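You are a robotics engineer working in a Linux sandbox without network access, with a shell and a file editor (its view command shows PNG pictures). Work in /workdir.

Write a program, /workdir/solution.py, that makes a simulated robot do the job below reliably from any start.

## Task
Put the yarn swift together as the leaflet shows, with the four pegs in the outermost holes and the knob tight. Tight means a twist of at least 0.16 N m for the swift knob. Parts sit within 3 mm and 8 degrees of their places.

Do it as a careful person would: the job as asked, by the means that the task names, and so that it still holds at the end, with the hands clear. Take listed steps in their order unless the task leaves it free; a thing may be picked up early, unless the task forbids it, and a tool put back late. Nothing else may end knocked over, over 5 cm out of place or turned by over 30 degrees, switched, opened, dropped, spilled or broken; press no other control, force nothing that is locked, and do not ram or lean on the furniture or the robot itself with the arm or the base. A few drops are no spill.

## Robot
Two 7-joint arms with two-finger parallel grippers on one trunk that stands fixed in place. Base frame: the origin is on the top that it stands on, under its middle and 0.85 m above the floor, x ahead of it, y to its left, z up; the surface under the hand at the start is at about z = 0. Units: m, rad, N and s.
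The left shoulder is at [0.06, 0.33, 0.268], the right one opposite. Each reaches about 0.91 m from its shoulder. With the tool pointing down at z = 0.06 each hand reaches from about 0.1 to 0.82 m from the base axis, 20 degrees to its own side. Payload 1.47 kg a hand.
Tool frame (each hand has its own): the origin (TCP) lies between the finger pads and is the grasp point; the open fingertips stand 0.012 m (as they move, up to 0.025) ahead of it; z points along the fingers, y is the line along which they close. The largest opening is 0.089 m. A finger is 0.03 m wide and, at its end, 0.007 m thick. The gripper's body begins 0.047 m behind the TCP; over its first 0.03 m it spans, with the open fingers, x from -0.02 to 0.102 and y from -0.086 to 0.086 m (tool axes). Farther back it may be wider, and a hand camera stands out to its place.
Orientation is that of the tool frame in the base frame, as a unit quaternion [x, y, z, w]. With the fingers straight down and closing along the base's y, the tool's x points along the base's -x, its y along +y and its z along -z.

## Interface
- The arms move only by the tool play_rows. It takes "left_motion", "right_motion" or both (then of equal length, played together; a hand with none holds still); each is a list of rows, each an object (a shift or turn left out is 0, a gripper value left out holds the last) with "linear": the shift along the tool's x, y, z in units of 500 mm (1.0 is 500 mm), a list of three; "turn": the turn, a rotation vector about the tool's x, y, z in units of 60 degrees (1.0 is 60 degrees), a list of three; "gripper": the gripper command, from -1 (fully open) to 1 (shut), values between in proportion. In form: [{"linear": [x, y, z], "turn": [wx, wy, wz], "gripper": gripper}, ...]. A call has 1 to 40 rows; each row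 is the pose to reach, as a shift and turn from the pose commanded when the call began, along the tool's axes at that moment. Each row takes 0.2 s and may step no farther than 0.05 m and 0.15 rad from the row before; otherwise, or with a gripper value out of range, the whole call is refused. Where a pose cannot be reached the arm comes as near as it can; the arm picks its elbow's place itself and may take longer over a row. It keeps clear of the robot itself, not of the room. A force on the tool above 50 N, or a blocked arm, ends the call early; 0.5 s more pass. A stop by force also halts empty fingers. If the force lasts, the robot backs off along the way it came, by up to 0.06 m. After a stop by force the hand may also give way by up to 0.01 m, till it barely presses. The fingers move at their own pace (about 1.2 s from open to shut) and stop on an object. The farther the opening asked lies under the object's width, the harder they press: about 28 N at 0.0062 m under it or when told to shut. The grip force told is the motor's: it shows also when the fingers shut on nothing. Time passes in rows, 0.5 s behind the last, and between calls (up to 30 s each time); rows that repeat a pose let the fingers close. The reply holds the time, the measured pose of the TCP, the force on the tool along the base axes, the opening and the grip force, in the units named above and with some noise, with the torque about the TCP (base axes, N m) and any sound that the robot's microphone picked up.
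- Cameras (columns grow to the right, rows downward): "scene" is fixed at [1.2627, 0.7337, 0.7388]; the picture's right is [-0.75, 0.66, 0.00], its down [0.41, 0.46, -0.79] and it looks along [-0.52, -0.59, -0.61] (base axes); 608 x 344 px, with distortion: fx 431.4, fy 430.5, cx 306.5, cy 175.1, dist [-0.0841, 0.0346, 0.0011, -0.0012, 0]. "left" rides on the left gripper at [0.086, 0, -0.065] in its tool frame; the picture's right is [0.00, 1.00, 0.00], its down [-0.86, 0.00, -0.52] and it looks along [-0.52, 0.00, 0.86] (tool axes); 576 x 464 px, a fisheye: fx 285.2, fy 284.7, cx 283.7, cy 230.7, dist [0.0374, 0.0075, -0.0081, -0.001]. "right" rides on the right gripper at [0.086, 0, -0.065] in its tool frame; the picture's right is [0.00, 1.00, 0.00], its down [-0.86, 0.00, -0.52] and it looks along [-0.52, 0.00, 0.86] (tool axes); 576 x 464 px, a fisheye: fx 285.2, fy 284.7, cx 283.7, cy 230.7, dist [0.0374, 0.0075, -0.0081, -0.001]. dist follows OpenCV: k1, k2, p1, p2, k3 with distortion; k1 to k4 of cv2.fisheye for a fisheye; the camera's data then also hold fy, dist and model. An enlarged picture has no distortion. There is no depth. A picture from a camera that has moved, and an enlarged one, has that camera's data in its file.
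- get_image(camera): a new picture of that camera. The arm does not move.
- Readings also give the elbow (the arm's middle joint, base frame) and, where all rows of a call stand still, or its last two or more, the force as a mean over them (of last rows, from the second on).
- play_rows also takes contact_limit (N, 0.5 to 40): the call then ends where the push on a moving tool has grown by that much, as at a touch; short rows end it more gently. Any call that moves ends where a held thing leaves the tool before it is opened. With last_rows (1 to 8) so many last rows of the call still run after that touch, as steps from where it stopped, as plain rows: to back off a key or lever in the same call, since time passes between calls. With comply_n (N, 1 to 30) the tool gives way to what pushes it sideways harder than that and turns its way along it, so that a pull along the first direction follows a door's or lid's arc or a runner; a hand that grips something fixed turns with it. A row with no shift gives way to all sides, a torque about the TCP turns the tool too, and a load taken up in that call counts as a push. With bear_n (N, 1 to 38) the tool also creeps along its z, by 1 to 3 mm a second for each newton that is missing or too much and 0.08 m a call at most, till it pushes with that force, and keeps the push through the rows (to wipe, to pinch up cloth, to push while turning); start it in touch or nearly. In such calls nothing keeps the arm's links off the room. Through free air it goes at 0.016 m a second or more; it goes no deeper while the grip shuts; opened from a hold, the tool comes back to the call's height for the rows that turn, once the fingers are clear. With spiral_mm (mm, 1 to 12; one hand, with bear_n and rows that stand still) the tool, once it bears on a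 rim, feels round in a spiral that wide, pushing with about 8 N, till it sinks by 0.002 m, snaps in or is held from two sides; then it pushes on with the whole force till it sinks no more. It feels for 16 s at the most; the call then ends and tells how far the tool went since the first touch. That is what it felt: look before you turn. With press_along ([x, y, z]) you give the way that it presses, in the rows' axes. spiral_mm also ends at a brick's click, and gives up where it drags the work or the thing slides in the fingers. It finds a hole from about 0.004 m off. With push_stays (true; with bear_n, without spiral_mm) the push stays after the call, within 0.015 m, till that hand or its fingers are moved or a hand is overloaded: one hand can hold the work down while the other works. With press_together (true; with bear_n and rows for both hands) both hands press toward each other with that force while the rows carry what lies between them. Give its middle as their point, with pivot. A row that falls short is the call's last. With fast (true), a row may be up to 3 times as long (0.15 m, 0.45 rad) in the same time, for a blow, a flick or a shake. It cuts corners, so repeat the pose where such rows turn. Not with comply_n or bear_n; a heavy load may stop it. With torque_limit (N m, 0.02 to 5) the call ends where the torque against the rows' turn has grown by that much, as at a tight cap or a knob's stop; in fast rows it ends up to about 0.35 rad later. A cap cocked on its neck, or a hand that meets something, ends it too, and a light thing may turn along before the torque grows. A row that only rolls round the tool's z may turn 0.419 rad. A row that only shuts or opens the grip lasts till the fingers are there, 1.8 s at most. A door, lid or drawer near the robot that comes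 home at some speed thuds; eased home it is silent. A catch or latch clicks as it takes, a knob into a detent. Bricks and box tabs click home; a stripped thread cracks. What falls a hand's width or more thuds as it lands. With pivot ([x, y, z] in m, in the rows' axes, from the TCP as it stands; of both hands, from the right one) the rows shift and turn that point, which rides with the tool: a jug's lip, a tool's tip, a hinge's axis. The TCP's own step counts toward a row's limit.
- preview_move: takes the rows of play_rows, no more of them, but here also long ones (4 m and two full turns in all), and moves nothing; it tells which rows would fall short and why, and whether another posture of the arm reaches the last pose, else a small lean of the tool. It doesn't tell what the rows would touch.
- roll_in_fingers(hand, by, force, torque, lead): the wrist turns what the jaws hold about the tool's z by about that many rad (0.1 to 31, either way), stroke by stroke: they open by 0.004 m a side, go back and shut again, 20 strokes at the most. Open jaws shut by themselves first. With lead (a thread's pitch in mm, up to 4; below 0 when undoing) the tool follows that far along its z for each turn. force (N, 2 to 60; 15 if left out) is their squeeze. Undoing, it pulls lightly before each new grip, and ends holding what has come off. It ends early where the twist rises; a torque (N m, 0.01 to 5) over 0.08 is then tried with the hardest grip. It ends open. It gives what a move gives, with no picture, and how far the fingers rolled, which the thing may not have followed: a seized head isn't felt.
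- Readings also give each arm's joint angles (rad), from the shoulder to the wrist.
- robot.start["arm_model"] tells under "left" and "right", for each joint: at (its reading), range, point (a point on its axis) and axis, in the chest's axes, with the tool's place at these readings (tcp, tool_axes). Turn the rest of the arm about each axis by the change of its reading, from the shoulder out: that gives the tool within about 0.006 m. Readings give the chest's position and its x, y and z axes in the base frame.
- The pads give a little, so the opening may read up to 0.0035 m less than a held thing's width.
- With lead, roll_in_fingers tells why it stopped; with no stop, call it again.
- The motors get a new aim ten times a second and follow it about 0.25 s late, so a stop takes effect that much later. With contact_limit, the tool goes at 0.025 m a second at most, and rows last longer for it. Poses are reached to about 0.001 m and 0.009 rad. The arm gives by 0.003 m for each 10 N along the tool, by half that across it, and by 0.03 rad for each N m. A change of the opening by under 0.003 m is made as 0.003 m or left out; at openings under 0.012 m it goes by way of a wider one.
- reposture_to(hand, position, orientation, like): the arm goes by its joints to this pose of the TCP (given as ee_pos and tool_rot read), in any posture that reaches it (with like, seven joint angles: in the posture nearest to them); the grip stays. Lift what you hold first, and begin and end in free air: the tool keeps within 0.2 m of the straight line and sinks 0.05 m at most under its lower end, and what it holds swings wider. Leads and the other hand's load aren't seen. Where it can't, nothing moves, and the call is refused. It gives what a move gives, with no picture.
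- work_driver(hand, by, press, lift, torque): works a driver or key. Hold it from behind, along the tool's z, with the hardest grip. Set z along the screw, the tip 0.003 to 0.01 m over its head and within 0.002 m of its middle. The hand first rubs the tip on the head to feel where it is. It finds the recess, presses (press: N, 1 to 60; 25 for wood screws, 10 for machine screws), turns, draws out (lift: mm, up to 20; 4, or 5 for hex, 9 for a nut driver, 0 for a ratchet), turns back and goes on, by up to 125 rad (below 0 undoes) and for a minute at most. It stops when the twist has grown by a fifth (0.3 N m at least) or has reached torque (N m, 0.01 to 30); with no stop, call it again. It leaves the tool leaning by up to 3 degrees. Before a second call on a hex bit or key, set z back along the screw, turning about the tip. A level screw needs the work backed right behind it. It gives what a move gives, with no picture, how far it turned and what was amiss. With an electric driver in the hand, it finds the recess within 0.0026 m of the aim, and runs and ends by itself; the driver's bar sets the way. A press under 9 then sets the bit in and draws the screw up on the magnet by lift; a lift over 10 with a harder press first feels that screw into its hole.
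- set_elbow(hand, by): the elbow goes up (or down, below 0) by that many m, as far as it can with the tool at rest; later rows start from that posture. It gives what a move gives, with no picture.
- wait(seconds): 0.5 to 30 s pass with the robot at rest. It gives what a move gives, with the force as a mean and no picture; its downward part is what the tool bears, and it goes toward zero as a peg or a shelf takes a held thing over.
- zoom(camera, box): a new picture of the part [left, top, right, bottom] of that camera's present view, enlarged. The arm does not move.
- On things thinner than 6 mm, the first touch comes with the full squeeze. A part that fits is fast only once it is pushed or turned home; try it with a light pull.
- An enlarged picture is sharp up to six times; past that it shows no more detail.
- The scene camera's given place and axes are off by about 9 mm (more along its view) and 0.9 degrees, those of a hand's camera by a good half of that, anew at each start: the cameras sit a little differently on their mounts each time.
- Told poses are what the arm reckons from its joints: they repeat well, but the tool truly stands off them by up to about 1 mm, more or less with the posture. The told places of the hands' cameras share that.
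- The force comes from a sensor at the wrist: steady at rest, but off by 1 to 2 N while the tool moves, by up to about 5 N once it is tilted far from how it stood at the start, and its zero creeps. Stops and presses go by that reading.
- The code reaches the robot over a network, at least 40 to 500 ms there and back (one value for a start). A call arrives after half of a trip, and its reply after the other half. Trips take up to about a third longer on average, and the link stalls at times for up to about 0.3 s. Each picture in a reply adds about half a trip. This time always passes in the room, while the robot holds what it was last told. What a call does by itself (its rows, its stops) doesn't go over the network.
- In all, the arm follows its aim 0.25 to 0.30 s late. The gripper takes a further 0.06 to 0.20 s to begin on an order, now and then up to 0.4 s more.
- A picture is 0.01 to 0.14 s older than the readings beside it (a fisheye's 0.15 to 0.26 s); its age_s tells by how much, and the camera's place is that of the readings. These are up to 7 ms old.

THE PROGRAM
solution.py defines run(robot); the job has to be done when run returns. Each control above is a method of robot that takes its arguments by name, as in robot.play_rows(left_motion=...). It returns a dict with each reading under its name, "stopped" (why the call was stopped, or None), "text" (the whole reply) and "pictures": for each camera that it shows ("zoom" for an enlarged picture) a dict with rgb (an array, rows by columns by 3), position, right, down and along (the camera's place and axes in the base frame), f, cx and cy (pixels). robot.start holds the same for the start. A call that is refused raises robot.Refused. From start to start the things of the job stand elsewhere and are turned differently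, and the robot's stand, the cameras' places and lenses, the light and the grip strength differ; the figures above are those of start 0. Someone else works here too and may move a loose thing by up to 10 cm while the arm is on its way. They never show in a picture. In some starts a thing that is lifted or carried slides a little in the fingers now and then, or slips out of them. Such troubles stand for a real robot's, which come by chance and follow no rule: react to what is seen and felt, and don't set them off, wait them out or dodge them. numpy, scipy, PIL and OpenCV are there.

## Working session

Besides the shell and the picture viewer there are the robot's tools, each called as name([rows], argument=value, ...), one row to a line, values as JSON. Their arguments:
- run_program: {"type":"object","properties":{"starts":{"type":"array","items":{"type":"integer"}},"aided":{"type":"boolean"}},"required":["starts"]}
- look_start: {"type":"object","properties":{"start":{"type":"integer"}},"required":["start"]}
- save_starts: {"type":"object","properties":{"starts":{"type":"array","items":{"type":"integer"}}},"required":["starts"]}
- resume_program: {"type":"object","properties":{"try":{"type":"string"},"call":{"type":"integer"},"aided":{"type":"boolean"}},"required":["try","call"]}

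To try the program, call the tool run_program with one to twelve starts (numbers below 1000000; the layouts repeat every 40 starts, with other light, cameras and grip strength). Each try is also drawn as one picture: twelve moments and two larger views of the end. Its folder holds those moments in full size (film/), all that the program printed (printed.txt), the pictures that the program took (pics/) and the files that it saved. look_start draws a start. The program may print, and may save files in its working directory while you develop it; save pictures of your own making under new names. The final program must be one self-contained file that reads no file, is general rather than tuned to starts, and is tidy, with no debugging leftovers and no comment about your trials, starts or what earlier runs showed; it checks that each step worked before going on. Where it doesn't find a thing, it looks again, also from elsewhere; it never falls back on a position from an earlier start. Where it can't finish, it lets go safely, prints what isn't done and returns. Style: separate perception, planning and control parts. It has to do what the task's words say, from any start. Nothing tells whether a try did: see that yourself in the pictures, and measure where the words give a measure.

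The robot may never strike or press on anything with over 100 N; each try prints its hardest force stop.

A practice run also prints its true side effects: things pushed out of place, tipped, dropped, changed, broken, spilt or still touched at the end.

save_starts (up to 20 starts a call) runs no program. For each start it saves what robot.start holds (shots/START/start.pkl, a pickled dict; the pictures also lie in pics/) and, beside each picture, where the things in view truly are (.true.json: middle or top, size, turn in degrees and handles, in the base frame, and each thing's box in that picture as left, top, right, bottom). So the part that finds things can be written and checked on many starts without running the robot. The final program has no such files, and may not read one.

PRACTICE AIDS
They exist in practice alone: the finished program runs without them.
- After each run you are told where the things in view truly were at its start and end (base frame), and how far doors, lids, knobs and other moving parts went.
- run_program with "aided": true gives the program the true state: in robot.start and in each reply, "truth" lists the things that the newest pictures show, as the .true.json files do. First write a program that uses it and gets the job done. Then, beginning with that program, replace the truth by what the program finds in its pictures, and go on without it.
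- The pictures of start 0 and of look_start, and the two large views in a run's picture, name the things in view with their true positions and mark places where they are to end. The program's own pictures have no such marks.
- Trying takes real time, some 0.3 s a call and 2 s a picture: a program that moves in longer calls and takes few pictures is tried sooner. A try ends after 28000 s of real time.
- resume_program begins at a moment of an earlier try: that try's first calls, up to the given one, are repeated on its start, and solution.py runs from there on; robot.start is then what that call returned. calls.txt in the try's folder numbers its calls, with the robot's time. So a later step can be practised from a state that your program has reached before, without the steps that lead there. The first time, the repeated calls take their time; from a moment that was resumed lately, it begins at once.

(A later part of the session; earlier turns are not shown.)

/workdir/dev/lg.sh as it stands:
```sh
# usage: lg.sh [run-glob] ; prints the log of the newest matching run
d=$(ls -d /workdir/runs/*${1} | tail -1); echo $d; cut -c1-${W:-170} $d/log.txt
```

```bash
cd /workdir && F='s/stopped in row.*changed/STOP/; s/stopped in row[^:]*://; s/the force on the tool.*/STOP/'; W=150 sh dev/lg.sh 019_start48 | awk '/install === peg/{n++} n>=2' | grep -vE 'line_up|put ->' | sed "$F" | uniq -f2 | head -30;  W=150 sh dev/lg.sh 019_start48 | awk '/search peg/{n++} n>=1' | grep -E ' peg sup 0.[5-9]' | head -8; echo; W=150 sh dev/lg.sh 019_start41 | grep -E 'install|!!|hold ->|foot sup' | uniq -f2 | head -24
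```

```text
  578  install === peg (803.6 186.7 70.5) yaw 0.0 tilt 0.0
  578   pick -> l (800 189 112) yaw -210 lean 24 cost 2.8 q [-0.24  0.74  0.54  1.38 -0.29  0.72 -0.24]
  578     route -> cost -0.8 straight to (776 203 176) yaw -210 lean 24
  584      f105 p63 speg sup 0.53 (804.6 186.6 70.5) yaw 0.0 tilt 0.0 d [ 1.  -0.1  0. ] err [-0.4 -0.4 -0.5]
  584      f106 p63 speg sup 0.85 (800.9 191.2 55.5) yaw 0.1 tilt 4.2 d [ -3.7   4.6 -15. ] err [ -4.1   4.2 -15.5]
  584     pick -> l (799 190 97) yaw -210 lean 20 cost 2.8 q [-0.22  0.79  0.56  1.31 -0.4   0.79 -0.17]
  584     route -> cost -0.8 straight to (776 201 163) yaw -210 lean 20
  591      f107 p64 speg sup 0.61 (801.7 189.2 55.5) yaw 0.0 tilt 0.0 d [ 0.8 -2.   0. ] err [ -3.3   2.2 -15.5]
  591      f108 p64 speg sup 0.78 (798.6 195.4 57.2) yaw 0.3 tilt 8.6 d [-3.   6.1  1.8] err [ -6.4   8.4 -13.8]
  608     . play l [0.7982, 0.1919, 0.0987] F [0.4, 0.2, 0.5] w 0.0296   
  608     f109 p65 speg sup 0.35 (798.7 192.8 56.8) yaw 0.5 tilt 8.5 d [ 0.  -2.5 -0.5] err [ -6.3   5.8 -14.2]
  610     pick -> l (798 192 99) yaw -213 lean 16 cost 2.7 q [-0.11  0.81  0.45  1.2  -0.35  0.9  -0.24]
  610     route -> cost -0.7 straight to (779 198 166) yaw -213 lean 16
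  614      f110 p66 speg sup 0.73 (797.0 199.5 59.9) yaw 0.6 tilt 13.4 d [-1.6  4.2  2.6] err [ -8.   12.5 -11.1]
  614     pick -> l (798 192 101) yaw -199 lean 14 cost 2.9 q [ 0.    0.83  0.38  1.13 -0.5   0.99  0.1 ]
  614     route -> cost -0.7 straight to (778 187 168) yaw -199 lean 14
  620      f111 p67 speg sup 0.65 (795.1 201.4 62.3) yaw 1.1 tilt 16.2 d [-1.9  1.9  2.4] err [-9.9 14.4 -8.7]
  632     . play l [0.7963, 0.1929, 0.1026] F [0.5, -0.2, 0.6] w 0.0296   
  632     f112 p68 speg sup 0.22 (791.2 203.1 63.5) yaw 0.9 tilt 15.1 d [-3.9  1.7  1.2] err [-13.8  16.1  -7.5]
  636     pick -> l (796 194 104) yaw -211 lean 21 cost 3.3 q [-0.22  0.74  0.56  1.4  -0.52  0.74 -0.1 ]
  636     route -> cost -0.7 straight to (770 199 168) yaw -211 lean 21
  640      f113 p69 speg sup 0.53 (797.1 203.6 57.7) yaw 1.0 tilt 17.6 d [ 2.   2.1 -4.6] err [ -7.9  16.6 -13.3]
  640     search peg
  640      route -> cost -0.9 straight to (767 217 219) yaw -210 lean 30
  646       f114 p71 speg sup 0.56 (804.1 187.5 70.5) yaw 0.0 tilt 0.0 d [0.9 1.6 0. ] err [-0.9  0.5 -0.5]
  646       f115 p71 speg sup 0.93 (805.3 186.6 57.2) yaw -0.0 tilt 0.6 d [  1.1  -0.9 -13.3] err [  0.3  -0.4 -13.8]
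  646     search -> (805.3 186.6 57.2) yaw -0.0 tilt 0.6
  646     pick -> l (801 189 99) yaw -210 lean 24 cost 2.8 q [-0.23  0.75  0.52  1.4  -0.29  0.67 -0.24]
  646     route -> cost -0.9 straight to (776 203 163) yaw -210 lean 24
  654      f116 p72 speg sup 0.67 (802.8 187.8 57.2) yaw 0.0 tilt 0.0 d [-2.4  1.2  0. ] err [ -2.2   0.8 -13.8]
  697      f126 p78 peg sup 0.56 (704.7 360.3 165.6) yaw 149.6 tilt 9.4 d [ 7.5 -4.3  9.5] err [-4.3  2.3 -3.4]

    5    f3 p8 foot sup 0.99 (650.8 186.9 10.0) yaw 0.0 tilt 0.0 d [-5.4 -0.8  1. ] err [ 0.8 -0.1  1. ]
   19  install === washer (746.2 156.6 14.2) yaw 0.0 tilt 0.0
   40    measure_hold -> hold [-0.86  0.01 21.89] pitch 8.1
   45    measure_hold -> hold [-0.85 -0.01 21.88] pitch 7.9
   45     f53 p27 foot sup 0.95 (650.4 186.3 9.4) yaw 0.0 tilt 0.0 d [-0.4 -0.6 -0.6] err [ 0.4 -0.7  0.4]
  226    measure_hold -> hold [-0.85 -0.01 21.88] pitch 7.9
  226     f56 p29 foot sup 0.89 (648.9 188.9 9.7) yaw 0.0 tilt 0.0 d [-1.5  2.6  0.2] err [ 0.9 -0.1  0.7]
  861    measure_hold -> hold [-0.85 -0.01 21.88] pitch 7.9
  861     f59 p31 foot sup 0.93 (647.4 190.2 9.7) yaw 0.0 tilt 0.0 d [-1.6  1.2  0. ] err [ 0.4 -0.8  0.7]
 2236   put !! Trouble the washer did not go in
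 2238    measure_hold -> hold [-0.85 -0.01 21.88] pitch 7.9
 2238     f62 p33 foot sup 0.97 (645.2 194.7 9.6) yaw 0.0 tilt 0.0 d [-2.2  4.5 -0. ] err [ 0.2 -0.3  0.6]
 2498    measure_hold -> hold [-0.85 -0.01 21.88] pitch 7.9
 2498     f65 p35 foot sup 0.98 (644.5 196.0 9.7) yaw 0.0 tilt 0.0 d [-0.7  1.3  0.1] err [ 0.5 -1.   0.7]
 3042    measure_hold -> hold [-0.85 -0.01 21.88] pitch 7.9
 3042     f68 p37 foot sup 0.97 (643.4 198.2 9.6) yaw 0.0 tilt 0.0 d [-1.   2.1 -0.1] err [ 0.4 -0.8  0.6]
 4425   put !! Trouble the washer did not go in
 4454     f69 p38 foot sup 0.98 (641.7 202.7 10.3) yaw 0.0 tilt 0.0 d [-1.7  4.5  0.6] err [ 0.7 -0.3  1.3]
 4473    measure_hold -> hold [-0.09  0.01 22.03] pitch 7.6
 4479    measure_hold -> hold [-0.   -0.   21.94] pitch 7.4
 4479     f76 p43 foot sup 0.91 (641.9 203.0 9.3) yaw 0.0 tilt 0.0 d [ 0.2  0.4 -1. ] err [0.9 0.  0.3]
 4499  install === arm with the notch up (750.9 282.4 19.9) yaw 180.0 tilt 0.0
 4540    measure_hold -> hold [ 0.14  0.01 15.23] pitch -0.2
 4547    measure_hold -> hold [ 0.07  0.02 15.23] pitch -0.2
```

```bash
cd /workdir && ls && wc -l src/*.py && ls runs 2>/dev/null | tail -30; ls -d */ | head -50
```

```text
dev
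dump.py
m1.png
m2.png
pics
runs
shots
solution.py
src
start0
   138 src/a_base.py
   195 src/b_kit.py
   203 src/c_fit.py
   267 src/d_find.py
   627 src/e_plan.py
   353 src/f_control.py
   345 src/g_job.py
  2128 total
009_start0
010_start0
011_start0
012_start0
013_start0
014_start0
015_start17
015_start20
015_start5
016_start0
017_start0
017_start3
018_start0
018_start2
018_start25
018_start28
018_start4
018_start8
019_start41
019_start42
019_start43
019_start44
019_start45
019_start46
019_start47
019_start48
019_start49
019_start52
019_start56
019_start65
dev/
pics/
runs/
shots/
src/
start0/
```

```bash
cd /workdir; cat dev/lg.sh; cat dev/ed.py
```

```text
# usage: lg.sh [run-glob] ; prints the log of the newest matching run
d=$(ls -d /workdir/runs/*${1} | tail -1); echo $d; cut -c1-${W:-170} $d/log.txt
def edit(p,*pairs):
    p='/workdir/'+p; s=open(p).read()
    for a,b in pairs:
        assert s.count(a)==1,(p,a,s.count(a)); s=s.replace(a,b)
    open(p,'w').write(s)
def swap(p,start,end,new):
    p='/workdir/'+p; s=open(p).read(); assert s.count(start)==1,(start,s.count(start)); a=s.index(start); b=s.index(end,a+1) if end else len(s)
    open(p,'w').write(s[:a]+new+s[b:])
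```

```bash
cd /workdir && cat src/a_base.py src/b_kit.py
```

```text
"""Puts the yarn swift together: washer, both arms, washer, knob, then the four pegs.

The file has four parts: the kit's dimensions, perception (pictures to poses), planning (poses to
arm postures) and control (postures to robot calls, and the job itself).
Poses are 4 x 4 matrices in the base frame; units are m, rad and N.
"""
import contextlib
import copy
import itertools
from dataclasses import dataclass, field

import cv2
import numpy as np
from scipy.spatial.transform import Rotation

# ======================================================================================
# Geometry
# ======================================================================================

X, Y, Z = AXES = np.eye(3)


def dot(a, b):
    return np.sum(a * b, axis=-1)


def length(v):
    return np.linalg.norm(v, axis=-1)


def unit(v):
    v = np.asarray(v, float)
    return v / np.maximum(length(v), 1e-12)[..., None]


def level(v):
    """The horizontal part of a vector."""
    return np.asarray(v) * [1.0, 1.0, 0.0]


def bearing(v):
    return np.arctan2(v[..., 1], v[..., 0])


def heading(angle):
    """The horizontal unit vector with this bearing."""
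    return np.stack([np.cos(angle), np.sin(angle), np.zeros_like(angle)], -1)


def wrap(angle, period=2 * np.pi):
    return (angle + period / 2) % period - period / 2


def angle_between(a, b):
    return np.arccos(np.clip(dot(unit(a), unit(b)), -1, 1))


def angle_about(axis, a, b):
    """The turn about the axis that takes a nearest to b."""
    return np.arctan2(dot(axis, np.cross(a, b)), dot(a, b) - dot(a, axis) * dot(b, axis))


def spin(axis, angle=1.0):
    """Rotation matrices about the axes, by the angles times the axes' lengths."""
    turn = (length(axis) * np.asarray(angle, float))[..., None, None]
    cross = np.cross(AXES, unit(axis)[..., None, :])
    return AXES + np.sin(turn) * cross + (1 - np.cos(turn)) * (cross @ cross)


def swing(a, b):
    """The least rotation that takes direction a to direction b."""
    return spin(unit(np.cross(a, b)), angle_between(a, b))


def rotate(R, v):
    return np.einsum('...ij,...j->...i', R, v)


def pose(position=(0, 0, 0), R=AXES):
    position, R = np.asarray(position, float), np.asarray(R, float)
    T = np.zeros(np.broadcast_shapes(position.shape[:-1], R.shape[:-2]) + (4, 4))
    T[..., :3, :3], T[..., :3, 3], T[..., 3, 3] = R, position, 1.0
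    return T


FLIP = pose(R=np.diag([1.0, -1.0, -1.0]))      # turns a thing upside down


def origin(T):
    return T[..., :3, 3]


def axes(T):
    return T[..., :3, :3]


def axis(T, index):
    return T[..., :3, index]


def rotation_vector(T):
    return Rotation.from_matrix(axes(T)).as_rotvec()


def inverse(T):
    back = axes(T).swapaxes(-1, -2)
    return pose(-rotate(back, origin(T)), back)


def place(T, points):
    """Points (n, 3) of a frame, seen from outside it; a stack of poses gives a stack of them."""
    return points @ axes(T).swapaxes(-1, -2) + origin(T)[..., None, :]


def shifted(T, offset):
    return pose(origin(T) + offset, axes(T))


def at_height(T, height):
    return shifted(T, (height - T[2, 3]) * Z)


def nudged(T, change, along=AXES):
    """T shifted by change[:3] and turned about its origin by change[3:], along the given axes."""
    return pose(origin(T) + change[..., :3] @ along.T, spin(change[..., 3:] @ along.T) @ axes(T))


def ring(radius, height, count=48):
    return radius * heading(np.arange(count) * 2 * np.pi / count) + height * Z


def corners(low, high):
    return np.array(list(itertools.product(*zip(low, high))), float)


def lattice(*values):
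    """All combinations of the values, one to a row."""
    return np.stack(np.meshgrid(*values, indexing='ij'), -1).reshape(-1, len(values))


# ======================================================================================
# The kit and the gripper: dimensions and shapes
# ======================================================================================

BOARD_SIZE = np.array([0.66, 0.25, 0.009])
RACK_HEIGHT, RACK_WIDTH, RACK_OVERHANG = 0.022, 0.04, 0.025
HUB_TOP, SPINDLE_TOP = 0.045, 0.098             # above the foot's sole
WASHER_HEIGHT, ARM_HEIGHT, KNOB_HEIGHT = 0.010, 0.020, 0.023
CROSS_BOTTOM = HUB_TOP + WASHER_HEIGHT
HOLES = np.array([0.110, 0.145, 0.180])         # from an arm's middle, on both sides
PEG_LENGTH, TENON = 0.113, 0.017
KNOB_SEAT = 0.0045                              # how far the knob sinks on the spindle before the thread
THREAD_LEAD = 1.25                              # mm

FULL_OPENING = 0.0889
PAD_HALF_WIDTH, PAD_INSET, PAD_LENGTH = 0.014, 0.002, 0.037
EYE = np.array([0.086, 0.0, -0.065])            # the hand's camera, in the tool frame

# Weights on log red, green and blue under which a material stands out from its surroundings.
WHITE, BROWN, WOOD = (1.0, -2.0, 2.0), (3.0, -5.3, 2.0), (0.5, 1.5, -1.0)
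BLACK, TEAL = (-0.3, -0.4, -0.3), (-2.0, 2.0, 0.0)


def mm(*values):
    return np.array(values[0] if len(values) == 1 else values, float) / 1000


def lathe(*profile, count=48):
    """A convex body of revolution from (radius, height) pairs in mm."""
    return np.concatenate([ring(*mm(pair), count) for pair in profile])


def straight_edge(a, b, outward, face=(0, 0, 0), count=8):
    """Rows of point, tangent, direction out of the material, and normal of the face that shows the edge."""
    points = a + (b - a) * (np.arange(count)[:, None] + 0.5) / count
    return np.stack(np.broadcast_arrays(points, unit(b - a), np.array(outward, float), np.array(face, float)), 1)


def hole_edge(centre, radius, face, count=20):
    spokes = ring(1.0, 0.0, count)
    return np.stack(np.broadcast_arrays(centre + radius * spokes, np.cross(Z, spokes), -spokes, face), 1)


@dataclass(eq=False)
class Shape:
    """How a thing looks: its tone, groups of convex bodies that each give one outline, fixed edges, and telling marks."""
    tone: tuple
    bodies: list = field(default_factory=list)
    edges: np.ndarray = field(default_factory=lambda: np.zeros((0, 4, 3)))
    marks: np.ndarray = field(default_factory=lambda: np.zeros((0, 4, 3)))


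@dataclass(eq=False)
class Solid:
    """A box, or a cylinder about its z, that takes up room."""
    pose: np.ndarray
    half: np.ndarray
    round: bool = False

    def distance(self, points, margin=0.0):
        """Signed distance to the points, with the solid widened (not heightened) by the margin."""
        x, y, z = np.moveaxis(np.abs((points - origin(self.pose)) @ axes(self.pose)), -1, 0)
        x, y = (np.hypot(x, y), -1.0) if self.round else (x, y)
        x, y, z = x - self.half[0] - margin, y - self.half[1] - margin, z - self.half[2]
        outside = np.sqrt(np.maximum(x, 0) ** 2 + np.maximum(y, 0) ** 2 + np.maximum(z, 0) ** 2)
        return outside + np.minimum(np.maximum(np.maximum(x, y), z), 0)

    def hull(self):
        if self.round:
            return place(self.pose, np.concatenate([ring(self.half[0], s * self.half[2], 16) for s in (1, -1)]))
        along = np.linspace(-1, 1, 21)
        return place(self.pose, lattice(along, [-1, 1], [-1, 1]) * self.half)


def cylinder(radius, bottom, top):
    return Solid(pose(mm(0, 0, (bottom + top) / 2)), mm(radius, radius, (top - bottom) / 2), True)


@dataclass(eq=False)
class Kind:
    """A kind of part. Its frame has z up as the part sits in the finished swift."""
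    name: str
    shape: Shape
    solids: list
    probes: np.ndarray              # pairs of points, one on the part and one beside it
    height: float
    width: float = 0.0              # between the pads
    grip_span: tuple = (0, 0)       # the heights between which the pads can hold it
    leans: tuple = (0,)             # degrees by which the tool may lean from its axis, either way
    turns: int = 1                  # from how many sides round its z it is taken
    turn_doubt: float = 0.0         # how loosely a guess knows its turn about z; 0 where that does not show
    redness: tuple = (-1.0, 1.0)    # the range of log red over green on it


def spokes(inner, outer, count=12):
    return np.stack([lathe(inner, count=count), lathe(outer, count=count)], 1)


def arm_kind(name, notch):
    """An arm with its notch up (1) or down (-1)."""
    edges, holes, probes = [], [], []
    for face in (1, -1):
        z, gap = 10 * face, 18 * (face == notch)
        holes.append(hole_edge(mm(0, 0, 0 if gap else z), 0.0046, face * Z))
        for end in (1, -1):
            holes += [hole_edge(end * r * X + mm(0, 0, z), 0.0053, face * Z) for r in HOLES]
            edges += [straight_edge(mm(end * gap, y, z), mm(end * 200, y, z), y * Y / 15, face * Z, 30) for y in (15, -15)]
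            edges.append(straight_edge(mm(end * 200, -15, z), mm(end * 200, 15, z), end * X, face * Z, 6))
    for x in np.concatenate([HOLES, -HOLES]):
        probes.append(spokes((10, 10), (0, 10), 4) + x * X)
    shape = Shape(WOOD, edges=np.concatenate(edges), marks=np.concatenate(holes))
    return Kind(name, shape, [Solid(pose(), mm(200, 15, 10))], np.concatenate(probes), ARM_HEIGHT,
                0.030, (-0.009, 0.0) if notch > 0 else (0.001, 0.010), (0, 8, 15), 2, 0.02)


FOOT = Kind('foot', Shape(BROWN, [[lathe((57.6, 0), (57.6, 13.5), count=64)],
                                  [lathe((24, 18.3), (19, 26.3)), lathe((19, 26.3), (19, 44.5), (18.5, 45))]]),
            [cylinder(58, 0, 17), cylinder(22, 0, 45), cylinder(4, 0, 98)],
            np.concatenate([spokes((50, 14), (68, 5)), spokes((14, 35), (42, 16), 6)]), 0.0)
WASHER = Kind('washer', Shape(WHITE, [[lathe((16.6, -5), (16.97, -4.6), (16.97, 4.6), (16.6, 5))]],
                              marks=np.concatenate([hole_edge(mm(0, 0, 5 * s), 0.00462, s * Z) for s in (1, -1)])),
              [cylinder(17, -5, 5)], spokes((11, 5), (24, 0)), WASHER_HEIGHT, 0.034, (-0.004, 0.005), (0, 8, 15, 22, 32, 45), 48,
              redness=(-0.07, 0.16))
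KNOB = Kind('knob', Shape(BROWN, [[lathe((16.95, -4.5), (16.9, 7.4), (16.25, 8.3), (2, 11.3), count=12) @ spin(Z, np.pi / 12)]]),
            [cylinder(17, -11.5, 11.5)], spokes((10, 5), (24, 0)), KNOB_HEIGHT, 0.033, (-0.008, 0.008),
            (0, 12, 25, 40, 50, 70, 90), 48, 0.2, (0.16, 1.0))
BOSS = lathe((9.5, -11.5), (9.5, -4.5))     # the brass nut under the knob's head
PEG = Kind('peg', Shape(BROWN, [[lathe((8.45, -39.5), (8.45, 49), (7.2, 52), (3.1, 56.5)),
                                 lathe((5, -39.5), (5, -55.3), (3.8, -56.5))]]),
           [cylinder(8.5, -56.5, 56.5)], np.concatenate([spokes((2, z), (15, z), 4) for z in (5, 45, -30, 25, -12)]),
           PEG_LENGTH, 0.017, (0.018, 0.049), (0, 12, 24, 35, 46, 60, 75, 90), 24, redness=(0.16, 1.0))
STANDING_PEG = Shape(BROWN, [PEG.shape.bodies[0][:1]])
LOWER_ARM, UPPER_ARM = ARMS = arm_kind('arm with the notch up', 1), arm_kind('arm with the notch down', -1)
HOLE = Kind('hole', Shape(WOOD), [], spokes((10, 0), (0, 0), 8), 0.0)

FELT = Shape(TEAL, edges=np.concatenate(
    [straight_edge(mm(-326, y, 0), mm(326, y, 0), y * Y / 121, count=40) for y in (121, -121)] +
    [straight_edge(mm(x, -121, 0), mm(x, 121, 0), x * X / 326, count=24) for x in (326, -326)]))


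@dataclass(eq=False)
class Thing:
    kind: Kind
    pose: np.ndarray

    def solids(self):
        return [Solid(self.pose @ s.pose, s.half, s.round) for s in self.kind.solids]

    def hull(self):
        return np.concatenate([solid.hull() for solid in self.solids()])


def fingertip(opening):
    """How far the fingertips stand ahead of the TCP."""
    return np.sqrt(0.055 ** 2 - (opening / 2 - 0.009) ** 2) - 0.0303


def finger_spheres(opening):
    """Rows of x, y, z and radius that cover both fingers and their links, in the tool frame."""
    s, tip = 500 * opening, 1000 * fingertip(opening)
    pivot, elbow = np.array([0, s + 11, tip - 46, 9]), np.array([0, 46 + 0.72 * s, -38 - 0.5 * s, 9])
    finger = np.concatenate([
        lattice([-12.5, -6, 0, 6, 12.5], [s + 3.5], tip - np.array([3.5, 11, 19, 28, 38]), [3.5]),
        lattice([-3.5, 3.5], [s + 9.5], tip - np.array([16, 26, 36]), [5]),
        np.linspace(pivot, elbow, 5), np.linspace(elbow, [0, 45, -78, 10], 4)[1:],
        np.linspace(pivot, [0, 20, -62, 15], 4)[1:]])
    return np.concatenate([finger, finger * [1, -1, 1, 1]]) / 1000


PALM_SPHERES = np.concatenate([
    lattice([-12, 4, 21], np.linspace(-44, 44, 7), [-55], [8]), lattice([4], [-30, 0, 30], [-74], [25]),
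    lattice([0], [-22, 22], [-100], [33]), lattice([0], [-14, 14], [-128], [40]), [[0, 5, -165, 48]],
    lattice([-44], [-7, 7], [-96, -110], [15]),
    [[84, 0, -83, 16], [95, 0, -77, 15], [99, 0, -90, 16], [70, 0, -99, 18], [50, 0, -110, 20]]]) / 1000


def gripper_hulls(opening):
    """Convex pieces of the gripper as its own camera sees them, in the tool frame."""
    s, tip = 500 * opening, 1000 * fingertip(opening)
    finger = [corners((-16, s, tip - 41), (16, s + 7, tip)), corners((-9, s + 5, tip - 50), (9, s + 15, tip - 10)),
              np.concatenate([corners((-16, s + 2, tip - 55), (16, s + 22, tip - 37)), corners((-16, 8, -70), (16, 90, -55))])]
    return [mm(piece * [1, side, 1]) for piece in finger for side in (1, -1)] + [mm(corners((-20, -55, -70), (30, 55, -46)))]


def open_finger_shape(side):
    """The silhouette of one fully open finger, which the hand's camera is set by."""
    edges = [((16.26, 51.22, 7.88), (16.34, 51.22, -4.12), Y, 14), ((15.24, 47.2, 10.57), (15.24, 50.6, 10.57), Z, 10),
             ((11.46, 44.31, 10.45), (-10.54, 44.31, 10.3), -Y, 18), ((-14.04, 44.31, 6.68), (-13.84, 44.31, -23.32), -Y, 24),
             ((8.03, 58.31, -1.17), (8.19, 58.31, -25.17), Y, 22), ((-15.36, 47, -27.98), (-15.36, 49.4, -27.98), -X, 8)]
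    return np.concatenate([straight_edge(mm(a), mm(b), outward, count=count) for a, b, outward, count in edges]) * [1, side, 1]


OPEN_FINGERS = Shape(BLACK, edges=np.concatenate([open_finger_shape(side) for side in (1, -1)]))
```

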